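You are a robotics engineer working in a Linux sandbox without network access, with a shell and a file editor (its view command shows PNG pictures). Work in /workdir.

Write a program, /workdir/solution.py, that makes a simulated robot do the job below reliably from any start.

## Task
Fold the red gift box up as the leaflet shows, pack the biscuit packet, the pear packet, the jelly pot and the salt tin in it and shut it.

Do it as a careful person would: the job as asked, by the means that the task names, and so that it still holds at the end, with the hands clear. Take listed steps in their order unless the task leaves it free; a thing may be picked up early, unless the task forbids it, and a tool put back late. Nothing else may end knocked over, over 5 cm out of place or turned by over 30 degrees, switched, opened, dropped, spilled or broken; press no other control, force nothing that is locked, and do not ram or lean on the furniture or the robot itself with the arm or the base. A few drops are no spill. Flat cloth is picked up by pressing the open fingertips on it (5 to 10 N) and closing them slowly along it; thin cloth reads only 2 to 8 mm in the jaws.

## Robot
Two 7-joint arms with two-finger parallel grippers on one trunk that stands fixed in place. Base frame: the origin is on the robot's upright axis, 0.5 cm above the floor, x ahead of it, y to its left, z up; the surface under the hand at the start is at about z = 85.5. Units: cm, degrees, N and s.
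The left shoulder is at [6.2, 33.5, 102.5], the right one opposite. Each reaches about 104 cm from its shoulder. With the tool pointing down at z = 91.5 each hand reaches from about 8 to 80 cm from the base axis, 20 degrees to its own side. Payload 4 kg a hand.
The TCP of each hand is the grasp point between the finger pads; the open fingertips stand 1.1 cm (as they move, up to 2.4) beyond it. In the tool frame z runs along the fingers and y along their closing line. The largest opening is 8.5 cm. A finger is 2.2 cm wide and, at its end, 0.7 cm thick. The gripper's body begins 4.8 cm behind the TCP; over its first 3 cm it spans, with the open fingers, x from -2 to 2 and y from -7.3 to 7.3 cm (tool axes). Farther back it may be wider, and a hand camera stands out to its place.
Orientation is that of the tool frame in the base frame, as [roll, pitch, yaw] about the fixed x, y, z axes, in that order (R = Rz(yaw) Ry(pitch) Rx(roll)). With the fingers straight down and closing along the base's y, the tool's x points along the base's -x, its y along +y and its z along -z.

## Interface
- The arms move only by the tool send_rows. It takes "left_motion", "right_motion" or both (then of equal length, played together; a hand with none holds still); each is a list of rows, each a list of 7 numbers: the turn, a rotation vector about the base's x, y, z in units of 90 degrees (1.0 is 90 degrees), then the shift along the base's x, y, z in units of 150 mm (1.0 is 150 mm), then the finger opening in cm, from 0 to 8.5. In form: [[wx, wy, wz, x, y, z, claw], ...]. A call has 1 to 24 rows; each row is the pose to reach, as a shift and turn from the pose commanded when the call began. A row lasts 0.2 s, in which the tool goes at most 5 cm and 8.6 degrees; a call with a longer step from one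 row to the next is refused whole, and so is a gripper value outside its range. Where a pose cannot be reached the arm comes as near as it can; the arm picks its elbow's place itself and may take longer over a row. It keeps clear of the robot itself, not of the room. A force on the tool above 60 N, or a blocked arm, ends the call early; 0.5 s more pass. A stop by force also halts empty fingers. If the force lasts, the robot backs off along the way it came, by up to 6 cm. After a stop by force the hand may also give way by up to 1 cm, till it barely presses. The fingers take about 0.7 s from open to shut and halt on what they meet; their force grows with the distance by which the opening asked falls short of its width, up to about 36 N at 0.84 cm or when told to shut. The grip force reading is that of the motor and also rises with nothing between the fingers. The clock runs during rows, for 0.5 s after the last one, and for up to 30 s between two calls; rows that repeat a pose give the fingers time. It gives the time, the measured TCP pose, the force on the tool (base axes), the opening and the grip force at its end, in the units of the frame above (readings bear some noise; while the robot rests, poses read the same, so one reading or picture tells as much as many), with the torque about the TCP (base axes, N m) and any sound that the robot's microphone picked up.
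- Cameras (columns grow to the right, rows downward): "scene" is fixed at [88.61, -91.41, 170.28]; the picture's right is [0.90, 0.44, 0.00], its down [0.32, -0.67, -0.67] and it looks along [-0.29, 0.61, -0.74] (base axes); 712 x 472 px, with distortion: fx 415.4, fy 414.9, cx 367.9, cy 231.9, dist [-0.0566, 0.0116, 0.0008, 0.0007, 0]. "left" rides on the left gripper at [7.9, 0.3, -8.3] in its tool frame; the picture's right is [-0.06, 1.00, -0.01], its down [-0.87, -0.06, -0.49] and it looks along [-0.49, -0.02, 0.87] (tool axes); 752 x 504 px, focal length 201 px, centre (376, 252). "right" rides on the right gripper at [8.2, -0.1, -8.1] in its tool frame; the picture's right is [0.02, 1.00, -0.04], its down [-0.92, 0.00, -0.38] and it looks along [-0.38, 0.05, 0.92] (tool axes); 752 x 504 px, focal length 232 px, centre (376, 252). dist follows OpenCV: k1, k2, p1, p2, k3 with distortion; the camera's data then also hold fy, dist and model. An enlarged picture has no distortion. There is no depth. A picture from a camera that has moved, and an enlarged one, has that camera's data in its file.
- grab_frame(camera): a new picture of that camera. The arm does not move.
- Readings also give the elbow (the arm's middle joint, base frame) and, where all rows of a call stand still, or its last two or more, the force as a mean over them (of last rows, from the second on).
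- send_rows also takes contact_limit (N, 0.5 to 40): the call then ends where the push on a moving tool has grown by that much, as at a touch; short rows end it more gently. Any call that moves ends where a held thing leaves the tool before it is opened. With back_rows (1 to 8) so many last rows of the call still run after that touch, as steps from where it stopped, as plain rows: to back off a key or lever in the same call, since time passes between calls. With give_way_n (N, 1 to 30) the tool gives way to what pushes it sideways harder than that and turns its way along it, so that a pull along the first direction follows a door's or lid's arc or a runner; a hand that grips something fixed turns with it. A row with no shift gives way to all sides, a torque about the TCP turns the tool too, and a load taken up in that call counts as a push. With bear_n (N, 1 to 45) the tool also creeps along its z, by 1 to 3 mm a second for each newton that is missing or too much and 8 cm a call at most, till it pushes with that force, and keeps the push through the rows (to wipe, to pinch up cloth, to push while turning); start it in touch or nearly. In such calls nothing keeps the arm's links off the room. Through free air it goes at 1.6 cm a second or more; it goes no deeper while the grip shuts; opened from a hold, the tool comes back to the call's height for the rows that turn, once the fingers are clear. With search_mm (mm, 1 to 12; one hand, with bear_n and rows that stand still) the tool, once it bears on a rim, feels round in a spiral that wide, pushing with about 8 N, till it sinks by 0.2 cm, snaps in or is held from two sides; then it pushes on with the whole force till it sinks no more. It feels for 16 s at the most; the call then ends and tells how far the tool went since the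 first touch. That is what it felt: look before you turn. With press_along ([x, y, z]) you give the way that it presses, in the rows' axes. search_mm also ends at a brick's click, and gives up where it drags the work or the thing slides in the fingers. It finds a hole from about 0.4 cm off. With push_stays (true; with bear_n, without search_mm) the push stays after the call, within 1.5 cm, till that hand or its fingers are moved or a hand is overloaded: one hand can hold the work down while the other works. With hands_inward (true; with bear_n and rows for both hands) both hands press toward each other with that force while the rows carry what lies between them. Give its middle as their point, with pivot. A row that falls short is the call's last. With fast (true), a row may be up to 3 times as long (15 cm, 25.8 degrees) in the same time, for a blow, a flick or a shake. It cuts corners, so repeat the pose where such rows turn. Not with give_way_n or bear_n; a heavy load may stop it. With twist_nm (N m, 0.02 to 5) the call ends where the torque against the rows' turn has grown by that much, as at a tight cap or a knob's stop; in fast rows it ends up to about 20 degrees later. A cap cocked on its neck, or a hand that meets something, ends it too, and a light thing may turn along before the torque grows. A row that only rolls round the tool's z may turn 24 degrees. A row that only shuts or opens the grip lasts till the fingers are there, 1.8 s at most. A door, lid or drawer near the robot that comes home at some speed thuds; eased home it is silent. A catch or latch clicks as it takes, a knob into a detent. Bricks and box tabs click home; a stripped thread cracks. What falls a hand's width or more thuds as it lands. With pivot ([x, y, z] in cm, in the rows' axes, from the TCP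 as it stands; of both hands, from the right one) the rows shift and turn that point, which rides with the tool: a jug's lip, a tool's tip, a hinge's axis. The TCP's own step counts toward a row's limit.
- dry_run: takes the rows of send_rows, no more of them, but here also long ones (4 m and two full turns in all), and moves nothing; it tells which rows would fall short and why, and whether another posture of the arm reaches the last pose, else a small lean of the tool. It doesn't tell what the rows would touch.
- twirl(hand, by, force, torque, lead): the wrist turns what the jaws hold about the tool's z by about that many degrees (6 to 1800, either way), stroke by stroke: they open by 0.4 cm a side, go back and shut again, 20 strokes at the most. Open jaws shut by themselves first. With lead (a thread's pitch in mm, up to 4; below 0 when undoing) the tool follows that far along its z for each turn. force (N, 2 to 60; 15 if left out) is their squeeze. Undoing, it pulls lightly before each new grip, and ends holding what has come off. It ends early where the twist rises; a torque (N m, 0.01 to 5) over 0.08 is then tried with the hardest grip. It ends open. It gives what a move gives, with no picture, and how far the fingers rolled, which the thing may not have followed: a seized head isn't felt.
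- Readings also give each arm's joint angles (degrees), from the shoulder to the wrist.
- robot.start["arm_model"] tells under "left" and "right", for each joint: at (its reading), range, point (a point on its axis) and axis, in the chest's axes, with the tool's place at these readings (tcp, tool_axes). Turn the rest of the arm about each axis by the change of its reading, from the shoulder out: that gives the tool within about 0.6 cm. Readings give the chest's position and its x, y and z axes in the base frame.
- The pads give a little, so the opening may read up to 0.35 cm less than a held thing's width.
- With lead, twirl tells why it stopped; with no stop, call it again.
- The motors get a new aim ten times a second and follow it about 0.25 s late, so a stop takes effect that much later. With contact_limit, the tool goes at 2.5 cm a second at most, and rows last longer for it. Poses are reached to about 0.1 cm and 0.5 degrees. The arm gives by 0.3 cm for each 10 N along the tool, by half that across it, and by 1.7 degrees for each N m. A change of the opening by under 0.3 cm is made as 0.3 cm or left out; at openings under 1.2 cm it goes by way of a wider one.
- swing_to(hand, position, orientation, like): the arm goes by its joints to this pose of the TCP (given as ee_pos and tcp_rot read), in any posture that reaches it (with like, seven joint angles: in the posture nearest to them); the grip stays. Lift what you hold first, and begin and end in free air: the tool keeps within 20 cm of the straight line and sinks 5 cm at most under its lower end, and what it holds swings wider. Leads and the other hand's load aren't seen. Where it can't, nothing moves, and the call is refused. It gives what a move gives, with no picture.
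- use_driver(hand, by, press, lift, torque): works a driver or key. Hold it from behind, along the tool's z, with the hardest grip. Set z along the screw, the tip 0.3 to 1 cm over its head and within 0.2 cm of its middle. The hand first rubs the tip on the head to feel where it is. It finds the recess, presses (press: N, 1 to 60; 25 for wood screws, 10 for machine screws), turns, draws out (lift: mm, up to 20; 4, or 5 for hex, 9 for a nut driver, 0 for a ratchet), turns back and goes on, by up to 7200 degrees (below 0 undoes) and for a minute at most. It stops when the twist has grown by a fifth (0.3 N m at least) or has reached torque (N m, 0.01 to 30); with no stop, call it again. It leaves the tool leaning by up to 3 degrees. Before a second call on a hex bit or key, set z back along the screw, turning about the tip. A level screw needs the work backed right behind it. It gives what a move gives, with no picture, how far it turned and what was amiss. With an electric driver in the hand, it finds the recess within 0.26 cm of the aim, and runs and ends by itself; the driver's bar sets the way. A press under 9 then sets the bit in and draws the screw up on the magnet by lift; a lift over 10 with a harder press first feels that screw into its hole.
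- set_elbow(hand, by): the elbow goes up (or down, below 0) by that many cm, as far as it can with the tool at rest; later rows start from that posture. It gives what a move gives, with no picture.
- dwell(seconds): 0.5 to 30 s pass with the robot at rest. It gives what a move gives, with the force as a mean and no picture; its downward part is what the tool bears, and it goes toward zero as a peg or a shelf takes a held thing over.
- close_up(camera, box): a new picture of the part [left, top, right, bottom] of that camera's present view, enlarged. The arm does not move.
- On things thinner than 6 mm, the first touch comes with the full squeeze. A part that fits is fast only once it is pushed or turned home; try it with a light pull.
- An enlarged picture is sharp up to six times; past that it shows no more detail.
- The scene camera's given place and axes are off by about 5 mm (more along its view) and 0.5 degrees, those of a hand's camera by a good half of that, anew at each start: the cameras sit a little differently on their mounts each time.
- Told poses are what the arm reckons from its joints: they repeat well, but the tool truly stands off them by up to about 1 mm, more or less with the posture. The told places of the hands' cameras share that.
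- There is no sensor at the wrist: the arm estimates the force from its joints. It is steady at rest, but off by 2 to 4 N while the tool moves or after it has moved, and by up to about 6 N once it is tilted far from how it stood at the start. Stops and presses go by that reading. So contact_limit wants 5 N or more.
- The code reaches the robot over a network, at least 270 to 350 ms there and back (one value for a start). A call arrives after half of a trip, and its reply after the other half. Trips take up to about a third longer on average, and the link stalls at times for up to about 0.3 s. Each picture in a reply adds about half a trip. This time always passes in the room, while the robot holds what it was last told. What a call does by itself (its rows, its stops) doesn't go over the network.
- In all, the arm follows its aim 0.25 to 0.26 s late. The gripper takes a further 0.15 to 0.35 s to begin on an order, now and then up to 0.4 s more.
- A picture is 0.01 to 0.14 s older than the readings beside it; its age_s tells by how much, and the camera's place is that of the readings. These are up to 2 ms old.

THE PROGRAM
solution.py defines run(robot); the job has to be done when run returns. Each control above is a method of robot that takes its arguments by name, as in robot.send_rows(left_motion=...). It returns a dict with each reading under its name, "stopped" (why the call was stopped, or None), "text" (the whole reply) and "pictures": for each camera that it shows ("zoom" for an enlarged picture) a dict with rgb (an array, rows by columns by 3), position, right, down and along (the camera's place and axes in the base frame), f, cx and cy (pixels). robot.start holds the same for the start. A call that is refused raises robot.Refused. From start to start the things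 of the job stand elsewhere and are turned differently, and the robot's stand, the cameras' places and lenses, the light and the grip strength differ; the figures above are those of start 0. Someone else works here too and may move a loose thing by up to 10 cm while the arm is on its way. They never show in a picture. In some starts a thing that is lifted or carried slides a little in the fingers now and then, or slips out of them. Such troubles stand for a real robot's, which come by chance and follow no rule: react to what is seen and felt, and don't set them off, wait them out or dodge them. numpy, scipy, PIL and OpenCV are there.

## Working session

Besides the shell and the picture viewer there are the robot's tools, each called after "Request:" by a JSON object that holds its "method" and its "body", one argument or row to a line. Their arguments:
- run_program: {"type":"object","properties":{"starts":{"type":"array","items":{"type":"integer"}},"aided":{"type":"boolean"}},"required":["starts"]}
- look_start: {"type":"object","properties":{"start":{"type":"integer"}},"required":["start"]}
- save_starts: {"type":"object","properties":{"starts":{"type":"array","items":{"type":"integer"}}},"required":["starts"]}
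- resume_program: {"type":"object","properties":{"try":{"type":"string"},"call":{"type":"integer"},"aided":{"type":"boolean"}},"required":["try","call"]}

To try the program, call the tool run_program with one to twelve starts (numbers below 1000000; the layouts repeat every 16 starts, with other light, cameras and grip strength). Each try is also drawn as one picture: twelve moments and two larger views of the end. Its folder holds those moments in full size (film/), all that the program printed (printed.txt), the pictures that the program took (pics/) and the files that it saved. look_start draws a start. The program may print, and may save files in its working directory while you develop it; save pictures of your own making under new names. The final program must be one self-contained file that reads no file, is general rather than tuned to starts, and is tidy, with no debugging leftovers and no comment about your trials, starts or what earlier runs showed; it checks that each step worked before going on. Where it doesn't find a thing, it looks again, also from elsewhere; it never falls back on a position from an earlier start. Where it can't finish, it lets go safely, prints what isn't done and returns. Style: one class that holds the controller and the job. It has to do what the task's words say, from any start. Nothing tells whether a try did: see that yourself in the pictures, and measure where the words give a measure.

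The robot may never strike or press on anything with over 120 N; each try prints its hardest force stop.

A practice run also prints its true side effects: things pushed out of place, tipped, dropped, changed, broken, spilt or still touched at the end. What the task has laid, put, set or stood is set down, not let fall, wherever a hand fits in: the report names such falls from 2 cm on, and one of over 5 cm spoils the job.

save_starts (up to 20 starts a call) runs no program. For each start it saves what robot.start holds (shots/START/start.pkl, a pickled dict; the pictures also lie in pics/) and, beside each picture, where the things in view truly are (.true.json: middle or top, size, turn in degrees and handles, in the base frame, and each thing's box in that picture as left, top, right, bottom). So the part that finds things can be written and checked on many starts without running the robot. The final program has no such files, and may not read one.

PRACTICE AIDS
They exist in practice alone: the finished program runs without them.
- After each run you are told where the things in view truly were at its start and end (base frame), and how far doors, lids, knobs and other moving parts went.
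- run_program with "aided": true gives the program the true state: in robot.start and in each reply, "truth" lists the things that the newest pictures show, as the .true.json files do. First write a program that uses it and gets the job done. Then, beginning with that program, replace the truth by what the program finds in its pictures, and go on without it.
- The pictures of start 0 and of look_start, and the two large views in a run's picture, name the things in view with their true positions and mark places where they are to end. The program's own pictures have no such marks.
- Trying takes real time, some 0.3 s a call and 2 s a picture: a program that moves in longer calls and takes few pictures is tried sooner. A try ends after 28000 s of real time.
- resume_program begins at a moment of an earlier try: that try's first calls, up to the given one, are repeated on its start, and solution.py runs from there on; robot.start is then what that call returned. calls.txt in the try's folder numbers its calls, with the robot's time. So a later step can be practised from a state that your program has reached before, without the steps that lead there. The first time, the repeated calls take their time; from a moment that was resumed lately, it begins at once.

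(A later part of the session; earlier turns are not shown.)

Request:
{"method": "run_program", "body": {
  "starts": [32,34,35,36,39,42,43,46],
  "aided": true
}}

```text
start 32: the program ran to its end; ended at 490 s after 183 calls; force stops 2, the hardest at 69 N; side effects: none; picture: runs/045_start32/film.png
truly, at the start (base frame, cm): red gift box middle [51.0, -11.0, 85.6], turned -90.0 degrees; biscuit packet middle [57.9, 25.7, 88.0], turned 13.0 degrees; red gift box inside top [51.4, -11.0, 85.7], turned -90.0 degrees; pear packet middle [58.0, 16.9, 87.9], turned 37.0 degrees; jelly pot middle [49.5, 16.2, 88.5], turned 45.0 degrees; salt tin middle [47.8, 25.2, 88.0], turned 12.0 degrees; red gift box front wall middle [42.0, -11.0, 85.6], turned to 0.0 degrees (shut 90.0, open 0.0); serving board middle [55.1, 21.7, 86.1], turned -98.0 degrees; red gift box left front ear middle [42.2, 1.6, 85.6], turned to -0.0 degrees (shut 90.0, open 0.0); red gift box right front ear middle [42.1, -23.5, 85.6], turned to -0.0 degrees (shut 90.0, open 0.0); red gift box left inner wall middle [51.1, 8.2, 85.6], turned to 0.0 degrees (shut 90.0, open 0.0); red gift box left outer wall middle [51.1, 2.0, 85.6], turned to 0.0 degrees (shut 90.0, open 0.0); red gift box right outer wall middle [50.9, -24.0, 85.6], turned to 0.0 degrees (shut 90.0, open 0.0); red gift box left wall top middle [51.1, 5.1, 85.6], turned to 0.0 degrees (shut 90.0, open 0.0); raclette cheese slice middle [50.0, 45.1, 86.3]; red gift box right wall top middle [50.9, -27.1, 85.6], turned to 0.0 degrees (shut 90.0, open 0.0)
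truly, at the end (base frame, cm): red gift box middle [63.3, -6.8, 85.6], turned -155.0 degrees; biscuit packet middle [57.9, 25.8, 88.0], turned 13.0 degrees; red gift box inside top [63.4, -7.2, 85.7], turned -155.0 degrees; pear packet middle [58.0, 17.0, 87.9], turned 38.0 degrees; jelly pot middle [49.5, 16.3, 88.5], turned 45.0 degrees; salt tin middle [47.8, 25.2, 88.0], turned 12.0 degrees; red gift box right back ear middle [55.8, -17.5, 89.2], turned to 58.2 degrees (shut 90.0, open 0.0); red gift box right lid wing middle [59.2, -25.1, 93.8], turned to -1.4 degrees (shut 90.0, open 0.0); red gift box right inner wall middle [45.9, -14.9, 86.7], turned to 0.9 degrees (shut 90.0, open 0.0); red gift box right wall top middle [48.7, -13.6, 86.2], turned to 3.1 degrees (shut 90.0, open 0.0); red gift box right outer wall middle [51.5, -12.3, 85.9], turned to 5.5 degrees (shut 90.0, open 0.0); red gift box right front ear middle [50.4, -5.2, 89.2], turned to 65.4 degrees (shut 90.0, open 0.0); red gift box lid middle [69.5, -20.1, 93.7], turned to -1.1 degrees (shut 90.0, open 0.0); red gift box back wall middle [66.7, -14.3, 87.6], turned to 44.1 degrees (shut 90.0, open 0.0); red gift box tuck flap middle [72.1, -25.8, 99.6], turned to -0.0 degrees (shut 90.0, open 0.0); red gift box front wall middle [59.7, 0.8, 87.3], turned to 35.4 degrees (shut 90.0, open 0.0)
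truly, parts that move: red gift box front wall turns from 90 (shut) to 0 (open) degrees: 0 at the start, 0 to 153.8 on the way, 35.4 at the end; red gift box left front ear turns from 90 (shut) to 0 (open) degrees: -0 at the start, -44.5 to 172 on the way, 103.5 at the end; red gift box right front ear turns from 90 (shut) to 0 (open) degrees: -0 at the start, -44.5 to 76.4 on the way, 65.4 at the end; red gift box left inner wall turns from 90 (shut) to 0 (open) degrees: 0 at the start, -14.6 to 49.9 on the way, -1.4 at the end; red gift box left outer wall turns from 90 (shut) to 0 (open) degrees: 0 at the start, -135.4 to 92.1 on the way, 72.1 at the end; red gift box right outer wall turns from 90 (shut) to 0 (open) degrees: 0 at the start, -20.7 to 41.6 on the way, 5.5 at the end; red gift box left wall top turns from 90 (shut) to 0 (open) degrees: 0 at the start, -38.4 to 110.2 on the way, 51.5 at the end; red gift box right wall top turns from 90 (shut) to 0 (open) degrees: 0 at the start, 0 to 15.6 on the way, 3.1 at the end
Stopped: the left side doesn't roll over. Not done: fold its walls, crease its lid, make room for packing, pack the biscuit packet, pack the pear packet, pack the jelly pot, pack the salt tin, shut the box.

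start 34: the program ran to its end; ended at 272 s after 129 calls; force stops 0; side effects: none; picture: runs/045_start34/film.png
truly, at the start (base frame, cm): red gift box middle [42.5, -22.0, 86.6], turned -99.0 degrees; biscuit packet middle [53.6, 4.9, 88.9], turned 146.0 degrees; red gift box inside top [42.9, -22.0, 86.7], turned -99.0 degrees; pear packet middle [44.0, 7.4, 88.9], turned 95.0 degrees; jelly pot middle [54.5, 16.2, 89.4], turned 53.0 degrees; salt tin middle [47.8, 19.2, 89.1], turned 7.0 degrees; red gift box front wall middle [33.7, -20.6, 86.6], turned to 0.0 degrees (shut 90.0, open 0.0); red gift box back wall middle [51.4, -23.4, 86.6], turned to -0.0 degrees (shut 90.0, open 0.0); red gift box left outer wall middle [44.5, -9.1, 86.6], turned to 0.0 degrees (shut 90.0, open 0.0); red gift box left front ear middle [35.7, -8.2, 86.6], turned to -0.0 degrees (shut 90.0, open 0.0); red gift box right outer wall middle [40.5, -34.8, 86.6], turned to 0.0 degrees (shut 90.0, open 0.0); red gift box right front ear middle [31.8, -33.0, 86.6], turned to -0.0 degrees (shut 90.0, open 0.0); red gift box left wall top middle [45.0, -6.0, 86.6], turned to 0.0 degrees (shut 90.0, open 0.0); red gift box left back ear middle [53.2, -10.9, 86.6], turned to 0.0 degrees (shut 90.0, open 0.0); red gift box right wall top middle [40.0, -37.9, 86.6], turned to 0.0 degrees (shut 90.0, open 0.0); red gift box right back ear middle [49.3, -35.7, 86.6], turned to 0.0 degrees (shut 90.0, open 0.0)
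truly, at the end (base frame, cm): red gift box middle [44.4, -19.0, 86.7], turned -96.0 degrees; biscuit packet middle [54.9, 7.6, 88.9], turned 149.0 degrees; red gift box inside top [44.8, -19.1, 86.8], turned -96.0 degrees; pear packet middle [45.2, 9.6, 88.9], turned 99.0 degrees; jelly pot middle [55.1, 19.0, 89.4], turned 57.0 degrees; salt tin middle [48.3, 21.5, 89.1], turned 10.0 degrees; red gift box right lid wing middle [61.2, -32.4, 86.8], turned to 0.0 degrees (shut 90.0, open 0.0); red gift box right back ear middle [51.9, -32.5, 86.8], turned to 0.1 degrees (shut 90.0, open 0.0); red gift box left front ear middle [38.6, -5.9, 89.2], turned to -18.7 degrees (shut 90.0, open 0.0); red gift box left outer wall middle [45.8, -6.1, 86.6], turned to 0.5 degrees (shut 90.0, open 0.0); red gift box front wall middle [38.1, -18.3, 89.5], turned to 84.1 degrees (shut 90.0, open 0.0); red gift box back wall middle [53.4, -20.0, 86.7], turned to -0.0 degrees (shut 90.0, open 0.0); red gift box lid middle [62.2, -21.0, 86.7], turned to 0.0 degrees (shut 90.0, open 0.0); red gift box left wall top middle [46.2, -3.0, 86.6], turned to 0.0 degrees (shut 90.0, open 0.0); red gift box left back ear middle [54.6, -7.5, 86.6], turned to 1.1 degrees (shut 90.0, open 0.0); red gift box left inner wall middle [46.5, 0.1, 86.6], turned to -0.0 degrees (shut 90.0, open 0.0)
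truly, parts that move: red gift box front wall turns from 90 (shut) to 0 (open) degrees: 0 at the start, 0 to 152.6 on the way, 84.1 at the end; red gift box back wall turns from 90 (shut) to 0 (open) degrees: -0 at the start, -0 to 0.5 on the way, -0 at the end; red gift box left outer wall turns from 90 (shut) to 0 (open) degrees: 0 at the start, 0 to 4.7 on the way, 0.5 at the end; red gift box left front ear turns from 90 (shut) to 0 (open) degrees: -0 at the start, -39.5 to -0 on the way, -18.7 at the end; red gift box right outer wall turns from 90 (shut) to 0 (open) degrees: 0 at the start, -20.8 to 0.1 on the way, -2.2 at the end; red gift box right front ear turns from 90 (shut) to 0 (open) degrees: -0 at the start, -39.5 to 46.2 on the way, 43.5 at the end; red gift box left wall top turns from 90 (shut) to 0 (open) degrees: 0 at the start, -0.1 to 0 on the way, 0 at the end; red gift box left back ear turns from 90 (shut) to 0 (open) degrees: 0 at the start, 0 to 4.5 on the way, 1.1 at the end
Stopped: the back wall doesn't come up. Not done: fold its walls, crease its lid, make room for packing, pack the biscuit packet, pack the pear packet, pack the jelly pot, pack the salt tin, shut the box.

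start 35: the program ran to its end; ended at 384 s after 155 calls; force stops 0; side effects: none; picture: runs/045_start35/film.png
truly, at the start (base frame, cm): red gift box middle [46.1, -26.4, 85.3], turned -127.0 degrees; biscuit packet middle [48.1, 15.7, 87.7], turned 84.0 degrees; red gift box inside top [46.4, -26.6, 85.4], turned -127.0 degrees; pear packet middle [40.2, 18.8, 87.7], turned -20.0 degrees; jelly pot middle [40.8, 8.8, 88.0], turned 2.0 degrees; salt tin middle [47.2, 7.8, 87.7], turned 45.0 degrees; red gift box front wall middle [38.9, -20.9, 85.3], turned to 0.0 degrees (shut 90.0, open 0.0); red gift box left front ear middle [46.6, -11.0, 85.3], turned to -0.0 degrees (shut 90.0, open 0.0); red gift box right front ear middle [31.4, -31.0, 85.3], turned to -0.0 degrees (shut 90.0, open 0.0); red gift box left outer wall middle [53.9, -16.0, 85.3], turned to 0.0 degrees (shut 90.0, open 0.0); red gift box right outer wall middle [38.2, -36.7, 85.3], turned to 0.0 degrees (shut 90.0, open 0.0); red gift box back wall middle [53.2, -31.8, 85.3], turned to -0.0 degrees (shut 90.0, open 0.0); red gift box left wall top middle [55.8, -13.5, 85.3], turned to 0.0 degrees (shut 90.0, open 0.0); serving board middle [44.2, 12.7, 85.8], turned 3.0 degrees; red gift box right wall top middle [36.3, -39.2, 85.3], turned to 0.0 degrees (shut 90.0, open 0.0); red gift box left inner wall middle [57.7, -11.0, 85.3], turned to 0.0 degrees (shut 90.0, open 0.0)
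truly, at the end (base frame, cm): red gift box middle [50.6, -26.2, 85.4], turned -128.0 degrees; biscuit packet middle [48.1, 15.7, 87.7], turned 84.0 degrees; red gift box inside top [51.0, -26.5, 85.5], turned -128.0 degrees; pear packet middle [40.2, 18.8, 87.7], turned -20.0 degrees; jelly pot middle [40.8, 8.8, 88.0], turned 2.0 degrees; salt tin middle [47.2, 7.8, 87.7], turned 45.0 degrees; red gift box right back ear middle [49.5, -38.0, 89.2], turned to 86.8 degrees (shut 90.0, open 0.0); red gift box right front ear middle [41.7, -31.8, 88.2], turned to 88.2 degrees (shut 90.0, open 0.0); red gift box right outer wall middle [42.6, -36.4, 85.4], turned to 1.3 degrees (shut 90.0, open 0.0); red gift box right wall top middle [40.7, -38.9, 85.5], turned to 0.9 degrees (shut 90.0, open 0.0); red gift box right inner wall middle [38.8, -41.3, 85.6], turned to 0.6 degrees (shut 90.0, open 0.0); red gift box right lid wing middle [55.4, -44.5, 93.3], turned to 0.0 degrees (shut 90.0, open 0.0); red gift box front wall middle [45.7, -22.3, 88.2], turned to 86.7 degrees (shut 90.0, open 0.0); red gift box back wall middle [57.1, -31.3, 87.3], turned to 41.6 degrees (shut 90.0, open 0.0); red gift box lid middle [62.4, -35.4, 93.2], turned to -0.2 degrees (shut 90.0, open 0.0); red gift box left inner wall middle [57.8, -17.2, 91.7], turned to 73.3 degrees (shut 90.0, open 0.0)
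truly, parts that move: red gift box front wall turns from 90 (shut) to 0 (open) degrees: 0 at the start, 0 to 152.4 on the way, 86.7 at the end; red gift box left front ear turns from 90 (shut) to 0 (open) degrees: -0 at the start, -38.4 to 150.8 on the way, 95 at the end; red gift box right front ear turns from 90 (shut) to 0 (open) degrees: -0 at the start, -38.4 to 150.5 on the way, 88.2 at the end; red gift box left outer wall turns from 90 (shut) to 0 (open) degrees: 0 at the start, -0.2 to 90.5 on the way, 49.9 at the end; red gift box right outer wall turns from 90 (shut) to 0 (open) degrees: 0 at the start, 0 to 15.4 on the way, 1.3 at the end; red gift box back wall turns from 90 (shut) to 0 (open) degrees: -0 at the start, -0 to 91.8 on the way, 41.6 at the end; red gift box left wall top turns from 90 (shut) to 0 (open) degrees: 0 at the start, -11.4 to 53.1 on the way, 25.9 at the end; red gift box right wall top turns from 90 (shut) to 0 (open) degrees: 0 at the start, 0 to 1.1 on the way, 0.9 at the end
Stopped: the left side doesn't lock. Not done: fold its walls, crease its lid, make room for packing, pack the biscuit packet, pack the pear packet, pack the jelly pot, pack the salt tin, shut the box.

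start 36: the program ran to its end; ended at 483 s after 192 calls; force stops 0; side effects: none; picture: runs/045_start36/film.png
truly, at the start (base frame, cm): red gift box middle [57.2, -29.8, 85.4], turned -92.0 degrees; biscuit packet middle [62.2, 14.5, 87.9], turned -105.0 degrees; red gift box inside top [57.6, -29.8, 85.5], turned -92.0 degrees; pear packet middle [57.5, 5.9, 87.7], turned 65.0 degrees; jelly pot middle [52.7, 18.9, 88.1], turned 28.0 degrees; salt tin middle [52.2, 7.4, 87.7], turned -125.0 degrees; red gift box left front ear middle [48.8, -16.9, 85.4], turned to -0.0 degrees (shut 90.0, open 0.0); red gift box front wall middle [48.2, -29.5, 85.4], turned to 0.0 degrees (shut 90.0, open 0.0); serving board middle [57.0, 11.2, 85.9], turned -102.0 degrees; red gift box left outer wall middle [57.6, -16.8, 85.4], turned to 0.0 degrees (shut 90.0, open 0.0); red gift box left wall top middle [57.7, -13.7, 85.4], turned to 0.0 degrees (shut 90.0, open 0.0); red gift box left inner wall middle [57.8, -10.6, 85.4], turned to 0.0 degrees (shut 90.0, open 0.0); red gift box right front ear middle [47.9, -42.0, 85.4], turned to -0.0 degrees (shut 90.0, open 0.0); raclette cheese slice middle [52.0, 38.2, 86.1]
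truly, at the end (base frame, cm): red gift box middle [57.2, -29.2, 85.4], turned -93.0 degrees; biscuit packet middle [62.2, 14.5, 87.9], turned -105.0 degrees; red gift box inside top [57.6, -29.2, 85.5], turned -93.0 degrees; pear packet middle [57.5, 5.9, 87.7], turned 65.0 degrees; jelly pot middle [52.7, 18.9, 88.1], turned 28.0 degrees; salt tin middle [52.2, 7.4, 87.7], turned -125.0 degrees; red gift box right front ear middle [53.3, -39.0, 88.2], turned to 87.5 degrees (shut 90.0, open 0.0); red gift box right back ear middle [63.0, -39.5, 89.2], turned to 86.2 degrees (shut 90.0, open 0.0); red gift box right outer wall middle [56.6, -42.2, 85.4], turned to 0.3 degrees (shut 90.0, open 0.0); red gift box right wall top middle [56.4, -45.3, 85.4], turned to -0.3 degrees (shut 90.0, open 0.0); red gift box right inner wall middle [56.3, -48.4, 85.4], turned to 0.8 degrees (shut 90.0, open 0.0); red gift box front wall middle [51.0, -28.9, 88.2], turned to 88.2 degrees (shut 90.0, open 0.0); red gift box right lid wing middle [71.5, -41.3, 93.6], turned to 0.0 degrees (shut 90.0, open 0.0); red gift box back wall middle [65.4, -29.6, 87.4], turned to 43.3 degrees (shut 90.0, open 0.0); red gift box lid middle [71.9, -29.9, 93.5], turned to -0.0 degrees (shut 90.0, open 0.0); red gift box left inner wall middle [57.8, -17.4, 91.3], turned to 64.1 degrees (shut 90.0, open 0.0)
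truly, parts that move: red gift box left front ear turns from 90 (shut) to 0 (open) degrees: -0 at the start, -38.7 to 151.1 on the way, 85.1 at the end; red gift box front wall turns from 90 (shut) to 0 (open) degrees: 0 at the start, 0 to 152.4 on the way, 88.2 at the end; red gift box left outer wall turns from 90 (shut) to 0 (open) degrees: 0 at the start, 0 to 90.6 on the way, 43.9 at the end; red gift box left wall top turns from 90 (shut) to 0 (open) degrees: 0 at the start, -51.4 to 82.9 on the way, 45.5 at the end; red gift box left inner wall turns from 90 (shut) to 0 (open) degrees: 0 at the start, -15.4 to 122.6 on the way, 64.1 at the end; red gift box right front ear turns from 90 (shut) to 0 (open) degrees: -0 at the start, -38.7 to 153.1 on the way, 87.5 at the end; red gift box left back ear turns from 90 (shut) to 0 (open) degrees: 0 at the start, 0 to 151.8 on the way, 89.7 at the end; red gift box right outer wall turns from 90 (shut) to 0 (open) degrees: 0 at the start, -21.5 to 15.1 on the way, 0.3 at the end
Stopped: the left side doesn't lock. Not done: fold its walls, crease its lid, make room for packing, pack the biscuit packet, pack the pear packet, pack the jelly pot, pack the salt tin, shut the box.

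start 39: the program ran to its end; ended at 406 s after 169 calls; force stops 0; side effects: none; picture: runs/045_start39/film.png
truly, at the start (base frame, cm): red gift box middle [52.4, -7.1, 86.3], turned -86.0 degrees; biscuit packet middle [54.4, 29.0, 88.6], turned -18.0 degrees; red gift box inside top [52.8, -7.0, 86.4], turned -86.0 degrees; pear packet middle [57.4, 21.7, 88.6], turned 163.0 degrees; jelly pot middle [45.0, 28.7, 88.9], turned -169.0 degrees; salt tin middle [46.9, 21.4, 88.7], turned -116.0 degrees; red gift box front wall middle [43.5, -7.6, 86.3], turned to 0.0 degrees (shut 90.0, open 0.0); red gift box left front ear middle [42.8, 4.9, 86.3], turned to -0.0 degrees (shut 90.0, open 0.0); red gift box right front ear middle [44.4, -20.1, 86.3], turned to -0.0 degrees (shut 90.0, open 0.0); serving board middle [51.1, 24.2, 86.8], turned -77.0 degrees; red gift box left outer wall middle [51.6, 5.9, 86.3], turned to 0.0 degrees (shut 90.0, open 0.0); red gift box right outer wall middle [53.3, -20.0, 86.3], turned to 0.0 degrees (shut 90.0, open 0.0); red gift box left wall top middle [51.4, 9.0, 86.3], turned to 0.0 degrees (shut 90.0, open 0.0); red gift box left inner wall middle [51.2, 12.1, 86.3], turned to 0.0 degrees (shut 90.0, open 0.0); red gift box right wall top middle [53.5, -23.2, 86.3], turned to 0.0 degrees (shut 90.0, open 0.0); raclette cheese slice middle [40.6, 47.4, 87.0]
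truly, at the end (base frame, cm): red gift box middle [52.6, -7.3, 86.3], turned -88.0 degrees; biscuit packet middle [54.4, 29.0, 88.6], turned -18.0 degrees; red gift box inside top [53.0, -7.3, 86.4], turned -88.0 degrees; pear packet middle [57.4, 21.7, 88.6], turned 163.0 degrees; jelly pot middle [45.0, 28.8, 88.9], turned -170.0 degrees; salt tin middle [46.8, 21.4, 88.7], turned -116.0 degrees; red gift box right front ear middle [49.6, -17.4, 89.0], turned to 87.8 degrees (shut 90.0, open 0.0); red gift box right back ear middle [59.3, -17.0, 90.1], turned to 87.6 degrees (shut 90.0, open 0.0); red gift box right outer wall middle [53.1, -20.3, 86.4], turned to 1.5 degrees (shut 90.0, open 0.0); red gift box right wall top middle [53.2, -23.5, 86.5], turned to 0.9 degrees (shut 90.0, open 0.0); red gift box front wall middle [46.5, -7.6, 89.2], turned to 90.3 degrees (shut 90.0, open 0.0); red gift box right inner wall middle [53.3, -26.5, 86.6], turned to -0.0 degrees (shut 90.0, open 0.0); red gift box right lid wing middle [68.1, -18.2, 94.3], turned to 0.0 degrees (shut 90.0, open 0.0); red gift box back wall middle [60.8, -7.0, 88.2], turned to 41.7 degrees (shut 90.0, open 0.0); red gift box lid middle [67.5, -6.8, 94.1], turned to -0.2 degrees (shut 90.0, open 0.0); red gift box left inner wall middle [52.1, 5.0, 92.2], turned to 79.2 degrees (shut 90.0, open 0.0)
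truly, parts that move: red gift box front wall turns from 90 (shut) to 0 (open) degrees: 0 at the start, 0 to 152.8 on the way, 90.3 at the end; red gift box left front ear turns from 90 (shut) to 0 (open) degrees: -0 at the start, -40.1 to 152.3 on the way, 90.7 at the end; red gift box right front ear turns from 90 (shut) to 0 (open) degrees: -0 at the start, -40.1 to 155 on the way, 87.8 at the end; red gift box left outer wall turns from 90 (shut) to 0 (open) degrees: 0 at the start, -1.3 to 91.1 on the way, 35.4 at the end; red gift box right outer wall turns from 90 (shut) to 0 (open) degrees: 0 at the start, 0 to 15.7 on the way, 1.5 at the end; red gift box left wall top turns from 90 (shut) to 0 (open) degrees: 0 at the start, -13.5 to 52.7 on the way, 27.3 at the end; red gift box left inner wall turns from 90 (shut) to 0 (open) degrees: 0 at the start, -52.1 to 141.7 on the way, 79.2 at the end; red gift box right wall top turns from 90 (shut) to 0 (open) degrees: 0 at the start, 0 to 1.2 on the way, 0.9 at the end
Stopped: the left side doesn't lock. Not done: fold its walls, crease its lid, make room for packing, pack the biscuit packet, pack the pear packet, pack the jelly pot, pack the salt tin, shut the box.

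start 42: the program ran to its end; ended at 376 s after 157 calls; force stops 0; side effects: none; picture: runs/045_start42/film.png
truly, at the start (base frame, cm): red gift box middle [49.6, -19.5, 86.0], turned -122.0 degrees; biscuit packet middle [55.8, 22.8, 88.3], turned -122.0 degrees; red gift box inside top [50.0, -19.7, 86.1], turned -122.0 degrees; pear packet middle [52.1, 14.1, 88.3], turned 145.0 degrees; jelly pot middle [46.6, 22.7, 88.7], turned 173.0 degrees; salt tin middle [44.6, 16.8, 88.4], turned 17.0 degrees; serving board middle [49.5, 19.5, 86.5], turned -101.0 degrees; raclette cheese slice middle [45.5, 41.5, 86.7]; red gift box front wall middle [42.0, -14.8, 86.0], turned to 0.0 degrees (shut 90.0, open 0.0); cheese plate middle [49.3, 41.1, 86.3], turned 84.0 degrees; red gift box right front ear middle [35.5, -25.5, 86.0], turned to -0.0 degrees (shut 90.0, open 0.0); raclette cheese slice middle [53.1, 40.7, 86.7]; red gift box left front ear middle [48.7, -4.2, 86.0], turned to -0.0 degrees (shut 90.0, open 0.0); red gift box right outer wall middle [42.8, -30.5, 86.0], turned to 0.0 degrees (shut 90.0, open 0.0); red gift box right wall top middle [41.2, -33.2, 86.0], turned to 0.0 degrees (shut 90.0, open 0.0); red gift box left outer wall middle [56.5, -8.4, 86.0], turned to 0.0 degrees (shut 90.0, open 0.0)
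truly, at the end (base frame, cm): red gift box middle [49.8, -18.4, 89.9], turned -127.0 degrees; biscuit packet middle [55.8, 22.8, 88.3], turned -122.0 degrees; red gift box inside top [50.1, -18.6, 89.7], turned -127.0 degrees; pear packet middle [52.1, 14.1, 88.3], turned 145.0 degrees; red gift box right front ear middle [43.1, -25.7, 94.4], turned to 90.1 degrees (shut 90.0, open 0.0); red gift box right outer wall middle [42.0, -28.8, 90.0], turned to 3.5 degrees (shut 90.0, open 0.0); red gift box right wall top middle [40.2, -31.4, 90.2], turned to 1.1 degrees (shut 90.0, open 0.0); red gift box right back ear middle [49.7, -30.8, 88.7], turned to 88.1 degrees (shut 90.0, open 0.0); red gift box front wall middle [47.4, -16.6, 96.1], turned to 86.3 degrees (shut 90.0, open 0.0); red gift box right inner wall middle [38.5, -33.9, 90.4], turned to 0.8 degrees (shut 90.0, open 0.0); red gift box back wall middle [55.9, -23.0, 86.0], turned to 40.0 degrees (shut 90.0, open 0.0); red gift box left front ear middle [55.1, -10.0, 94.4], turned to 89.6 degrees (shut 90.0, open 0.0); red gift box right lid wing middle [56.2, -37.6, 86.0], turned to 0.1 degrees (shut 90.0, open 0.0); red gift box left inner wall middle [60.0, -11.8, 94.9], turned to 74.5 degrees (shut 90.0, open 0.0); red gift box left wall top middle [60.6, -9.2, 93.5], turned to 23.2 degrees (shut 90.0, open 0.0); red gift box lid middle [62.9, -28.4, 86.0], turned to -0.5 degrees (shut 90.0, open 0.0)
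truly, parts that move: red gift box front wall turns from 90 (shut) to 0 (open) degrees: 0 at the start, 0 to 153.3 on the way, 86.3 at the end; red gift box right front ear turns from 90 (shut) to 0 (open) degrees: -0 at the start, -42.2 to 153.6 on the way, 90.1 at the end; red gift box left front ear turns from 90 (shut) to 0 (open) degrees: -0 at the start, -42.2 to 154.7 on the way, 89.6 at the end; red gift box right outer wall turns from 90 (shut) to 0 (open) degrees: 0 at the start, 0 to 15.3 on the way, 3.5 at the end; red gift box right wall top turns from 90 (shut) to 0 (open) degrees: 0 at the start, 0 to 1.7 on the way, 1.1 at the end; red gift box left outer wall turns from 90 (shut) to 0 (open) degrees: 0 at the start, -1.3 to 91.1 on the way, 50.7 at the end; red gift box left wall top turns from 90 (shut) to 0 (open) degrees: 0 at the start, -13.2 to 51.4 on the way, 23.2 at the end; red gift box back wall turns from 90 (shut) to 0 (open) degrees: -0 at the start, -0 to 91.8 on the way, 40 at the end
Stopped: the left side doesn't lock. Not done: fold its walls, crease its lid, make room for packing, pack the biscuit packet, pack the pear packet, pack the jelly pot, pack the salt tin, shut the box.

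start 43: the program ran to its end; ended at 473 s after 163 calls; force stops 1, the hardest at 66 N; side effects: none; picture: runs/045_start43/film.png
truly, at the start (base frame, cm): red gift box middle [48.5, -30.5, 86.4], turned -67.0 degrees; biscuit packet middle [47.3, 15.3, 89.0], turned -75.0 degrees; red gift box inside top [48.9, -30.4, 86.5], turned -67.0 degrees; pear packet middle [49.0, 7.6, 88.8], turned 12.0 degrees; jelly pot middle [37.2, 15.0, 89.2], turned 94.0 degrees; salt tin middle [37.3, 3.6, 88.9], turned -84.0 degrees; red gift box left front ear middle [35.6, -22.3, 86.4], turned to -0.0 degrees (shut 90.0, open 0.0); red gift box left outer wall middle [43.5, -18.5, 86.4], turned to 0.0 degrees (shut 90.0, open 0.0); red gift box left wall top middle [42.3, -15.6, 86.4], turned to 0.0 degrees (shut 90.0, open 0.0); red gift box left inner wall middle [41.2, -12.8, 86.4], turned to 0.0 degrees (shut 90.0, open 0.0); red gift box front wall middle [40.2, -33.9, 86.4], turned to 0.0 degrees (shut 90.0, open 0.0); red gift box left back ear middle [51.9, -15.5, 86.4], turned to 0.0 degrees (shut 90.0, open 0.0); red gift box back wall middle [56.9, -27.1, 86.4], turned to -0.0 degrees (shut 90.0, open 0.0); serving board middle [42.5, 11.2, 87.0], turned -79.0 degrees; red gift box right front ear middle [45.2, -45.5, 86.4], turned to -0.0 degrees (shut 90.0, open 0.0); red gift box left lid wing middle [60.9, -13.0, 86.4], turned to 0.0 degrees (shut 90.0, open 0.0)
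truly, at the end (base frame, cm): red gift box middle [51.5, -27.6, 86.5], turned -90.0 degrees; biscuit packet middle [47.3, 15.3, 89.0], turned -75.0 degrees; red gift box inside top [51.9, -27.6, 86.6], turned -90.0 degrees; pear packet middle [49.0, 7.6, 88.8], turned 12.0 degrees; jelly pot middle [37.2, 15.0, 89.2], turned 94.0 degrees; salt tin middle [37.3, 3.6, 88.9], turned -84.0 degrees; red gift box right front ear middle [47.1, -37.4, 89.9], turned to 90.7 degrees (shut 90.0, open 0.0); red gift box right back ear middle [57.7, -37.8, 90.3], turned to 81.8 degrees (shut 90.0, open 0.0); red gift box right outer wall middle [51.4, -40.6, 86.7], turned to 4.1 degrees (shut 90.0, open 0.0); red gift box right wall top middle [51.4, -43.7, 86.9], turned to 0.1 degrees (shut 90.0, open 0.0); red gift box right inner wall middle [51.4, -46.8, 87.1], turned to 0.7 degrees (shut 90.0, open 0.0); red gift box right lid wing middle [66.3, -39.1, 94.6], turned to -0.2 degrees (shut 90.0, open 0.0); red gift box front wall middle [44.5, -27.6, 89.2], turned to 73.4 degrees (shut 90.0, open 0.0); red gift box back wall middle [59.7, -27.6, 88.4], turned to 42.8 degrees (shut 90.0, open 0.0); red gift box lid middle [66.2, -27.6, 94.5], turned to -0.1 degrees (shut 90.0, open 0.0); red gift box left inner wall middle [51.5, -16.6, 92.9], turned to 43.7 degrees (shut 90.0, open 0.0)
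truly, parts that move: red gift box left front ear turns from 90 (shut) to 0 (open) degrees: -0 at the start, -42.8 to 162.4 on the way, 94.9 at the end; red gift box left outer wall turns from 90 (shut) to 0 (open) degrees: 0 at the start, 0 to 91.5 on the way, 52.1 at the end; red gift box left wall top turns from 90 (shut) to 0 (open) degrees: 0 at the start, -14 to 170 on the way, 62.8 at the end; red gift box left inner wall turns from 90 (shut) to 0 (open) degrees: 0 at the start, -105 to 89.2 on the way, 43.7 at the end; red gift box front wall turns from 90 (shut) to 0 (open) degrees: 0 at the start, 0 to 153.4 on the way, 73.4 at the end; red gift box left back ear turns from 90 (shut) to 0 (open) degrees: 0 at the start, 0 to 152 on the way, 109.9 at the end; red gift box back wall turns from 90 (shut) to 0 (open) degrees: -0 at the start, -0 to 91.8 on the way, 42.8 at the end; red gift box right front ear turns from 90 (shut) to 0 (open) degrees: -0 at the start, -42.8 to 153.7 on the way, 90.7 at the end
Stopped: the left side doesn't roll over. Not done: fold its walls, crease its lid, make room for packing, pack the biscuit packet, pack the pear packet, pack the jelly pot, pack the salt tin, shut the box.

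start 46: the program ran to its end; ended at 387 s after 156 calls; force stops 0; side effects: none; picture: runs/045_start46/film.png
truly, at the start (base frame, cm): red gift box middle [54.8, -33.6, 86.7], turned -114.0 degrees; biscuit packet middle [51.1, 11.8, 89.0], turned 42.0 degrees; red gift box inside top [55.1, -33.8, 86.8], turned -114.0 degrees; pear packet middle [57.1, 8.6, 89.1], turned -123.0 degrees; jelly pot middle [53.1, -0.1, 89.5], turned -129.0 degrees; salt tin middle [45.0, 1.3, 89.2], turned -50.0 degrees; serving board middle [51.9, 4.6, 87.2], turned -20.0 degrees; raclette cheese slice middle [47.9, 27.3, 87.5]; cheese plate middle [51.6, 27.0, 87.1], turned 85.0 degrees; raclette cheese slice middle [55.4, 26.6, 87.5]; red gift box front wall middle [46.6, -30.0, 86.7], turned to 0.0 degrees (shut 90.0, open 0.0); red gift box right front ear middle [41.6, -41.5, 86.7], turned to -0.0 degrees (shut 90.0, open 0.0); raclette pan middle [65.9, 22.9, 87.7], turned -5.0 degrees; red gift box left front ear middle [51.8, -18.6, 86.7], turned to -0.0 degrees (shut 90.0, open 0.0); juice glass middle [73.2, 3.9, 91.0], turned 93.0 degrees; red gift box right outer wall middle [49.5, -45.5, 86.7], turned to 0.0 degrees (shut 90.0, open 0.0)
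truly, at the end (base frame, cm): red gift box middle [52.4, -33.4, 86.8], turned -108.0 degrees; biscuit packet middle [51.1, 11.8, 89.0], turned 42.0 degrees; red gift box inside top [52.8, -33.5, 86.9], turned -108.0 degrees; pear packet middle [57.1, 8.6, 89.1], turned -123.0 degrees; jelly pot middle [53.1, -0.1, 89.5], turned -129.0 degrees; salt tin middle [45.0, 1.3, 89.2], turned -50.0 degrees; red gift box right back ear middle [55.4, -44.7, 90.6], turned to 91.0 degrees (shut 90.0, open 0.0); red gift box right front ear middle [46.1, -41.7, 89.5], turned to 89.7 degrees (shut 90.0, open 0.0); red gift box right outer wall middle [48.4, -45.7, 86.9], turned to 3.7 degrees (shut 90.0, open 0.0); red gift box right wall top middle [47.4, -48.7, 87.1], turned to 1.0 degrees (shut 90.0, open 0.0); red gift box front wall middle [46.6, -31.5, 89.6], turned to 89.0 degrees (shut 90.0, open 0.0); red gift box right lid wing middle [63.2, -48.9, 94.8], turned to 0.0 degrees (shut 90.0, open 0.0); red gift box right inner wall middle [46.5, -51.6, 87.4], turned to -0.0 degrees (shut 90.0, open 0.0); red gift box back wall middle [60.3, -36.0, 88.7], turned to 42.0 degrees (shut 90.0, open 0.0); red gift box lid middle [66.6, -38.0, 94.6], turned to -0.2 degrees (shut 90.0, open 0.0); red gift box left inner wall middle [57.1, -19.1, 90.9], turned to 79.5 degrees (shut 90.0, open 0.0)
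truly, parts that move: red gift box front wall turns from 90 (shut) to 0 (open) degrees: 0 at the start, 0 to 153.4 on the way, 89 at the end; red gift box right front ear turns from 90 (shut) to 0 (open) degrees: -0 at the start, -43.1 to 152.5 on the way, 89.7 at the end; red gift box left front ear turns from 90 (shut) to 0 (open) degrees: -0 at the start, -43.1 to 152.9 on the way, 79.3 at the end; red gift box right outer wall turns from 90 (shut) to 0 (open) degrees: 0 at the start, 0 to 15.2 on the way, 3.7 at the end; red gift box right wall top turns from 90 (shut) to 0 (open) degrees: 0 at the start, 0 to 1.2 on the way, 1 at the end; red gift box right inner wall turns from 90 (shut) to 0 (open) degrees: 0 at the start, 0 to 0 on the way, -0 at the end; red gift box left outer wall turns from 90 (shut) to 0 (open) degrees: 0 at the start, -1 to 91.1 on the way, 0.1 at the end; red gift box left wall top turns from 90 (shut) to 0 (open) degrees: 0 at the start, -14 to 46.9 on the way, 20.9 at the end
Stopped: the left side doesn't lock. Not done: fold its walls, crease its lid, make room for packing, pack the biscuit packet, pack the pear packet, pack the jelly pot, pack the salt tin, shut the box.
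```

```bash
cd /workdir && ls && ls src dev && wc -l src/* && ls -lt --time-style=full-iso runs 2>/dev/null | head -20
```

```text
__pycache__
build
dev
jl
last
lg
mont.py
pics
res
runs
shots
solution.py
src
src_bak1
start0
summ.py
dev:
_res.py
chk.py
col.py
dbg.py
e1.py
e10.py
e11.py
e2.py
e3.py
e4.py
e5.py
e6.py
e7.py
e8.py
e9.py
ed.py
fit0.py
lib.py
main.py
mock.py
ov.py
ov2.py
ph.py
pin.py
sing.py
st.py
sweep.py
t_lab.py
t_lab0.py
t_loc.py
t_spot.py
trc.py
vis.py
x1.py

src:
1_head.py
2_motion.py
3_vision.py
4_fold.py
5_pack.py
6_shut.py
9_tail.py
  254 src/1_head.py
  148 src/2_motion.py
  224 src/3_vision.py
  331 src/4_fold.py
  219 src/5_pack.py
   67 src/6_shut.py
   28 src/9_tail.py
 1271 total
total 216
drwxr-xr-x 4 agent agent 4096 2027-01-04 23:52:20.187865964 +0000 045_start36
drwxr-xr-x 4 agent agent 4096 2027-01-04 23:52:06.527865464 +0000 045_start32
drwxr-xr-x 4 agent agent 4096 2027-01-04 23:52:05.323865420 +0000 045_start43
drwxr-xr-x 4 agent agent 4096 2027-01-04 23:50:11.331861254 +0000 045_start39
drwxr-xr-x 4 agent agent 4096 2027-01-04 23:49:56.355860707 +0000 045_start46
drwxr-xr-x 4 agent agent 4096 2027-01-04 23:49:06.967858902 +0000 045_start35
drwxr-xr-x 4 agent agent 4096 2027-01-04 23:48:11.015856857 +0000 045_start42
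drwxr-xr-x 4 agent agent 4096 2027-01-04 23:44:49.523849492 +0000 045_start34
drwxr-xr-x 4 agent agent 4096 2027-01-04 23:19:49.315794661 +0000 044_start20
drwxr-xr-x 4 agent agent 4096 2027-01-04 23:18:45.459792327 +0000 044_start30
drwxr-xr-x 4 agent agent 4096 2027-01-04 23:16:48.251788043 +0000 044_start16
drwxr-xr-x 4 agent agent 4096 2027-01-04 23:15:05.335784282 +0000 044_start19
drwxr-xr-x 4 agent agent 4096 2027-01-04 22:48:19.407725586 +0000 043_start3
drwxr-xr-x 4 agent agent 4096 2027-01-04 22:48:09.879725238 +0000 043_start7
drwxr-xr-x 4 agent agent 4096 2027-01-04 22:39:28.024805413 +0000 042_start0
drwxr-xr-x 4 agent agent 4096 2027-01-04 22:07:04.441152023 +0000 041_start0
drwxr-xr-x 4 agent agent 4096 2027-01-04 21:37:43.617087666 +0000 040_start0
drwxr-xr-x 4 agent agent 4096 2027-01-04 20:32:50.540945377 +0000 038_start0
drwxr-xr-x 4 agent agent 4096 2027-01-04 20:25:59.848930367 +0000 037_start0
```

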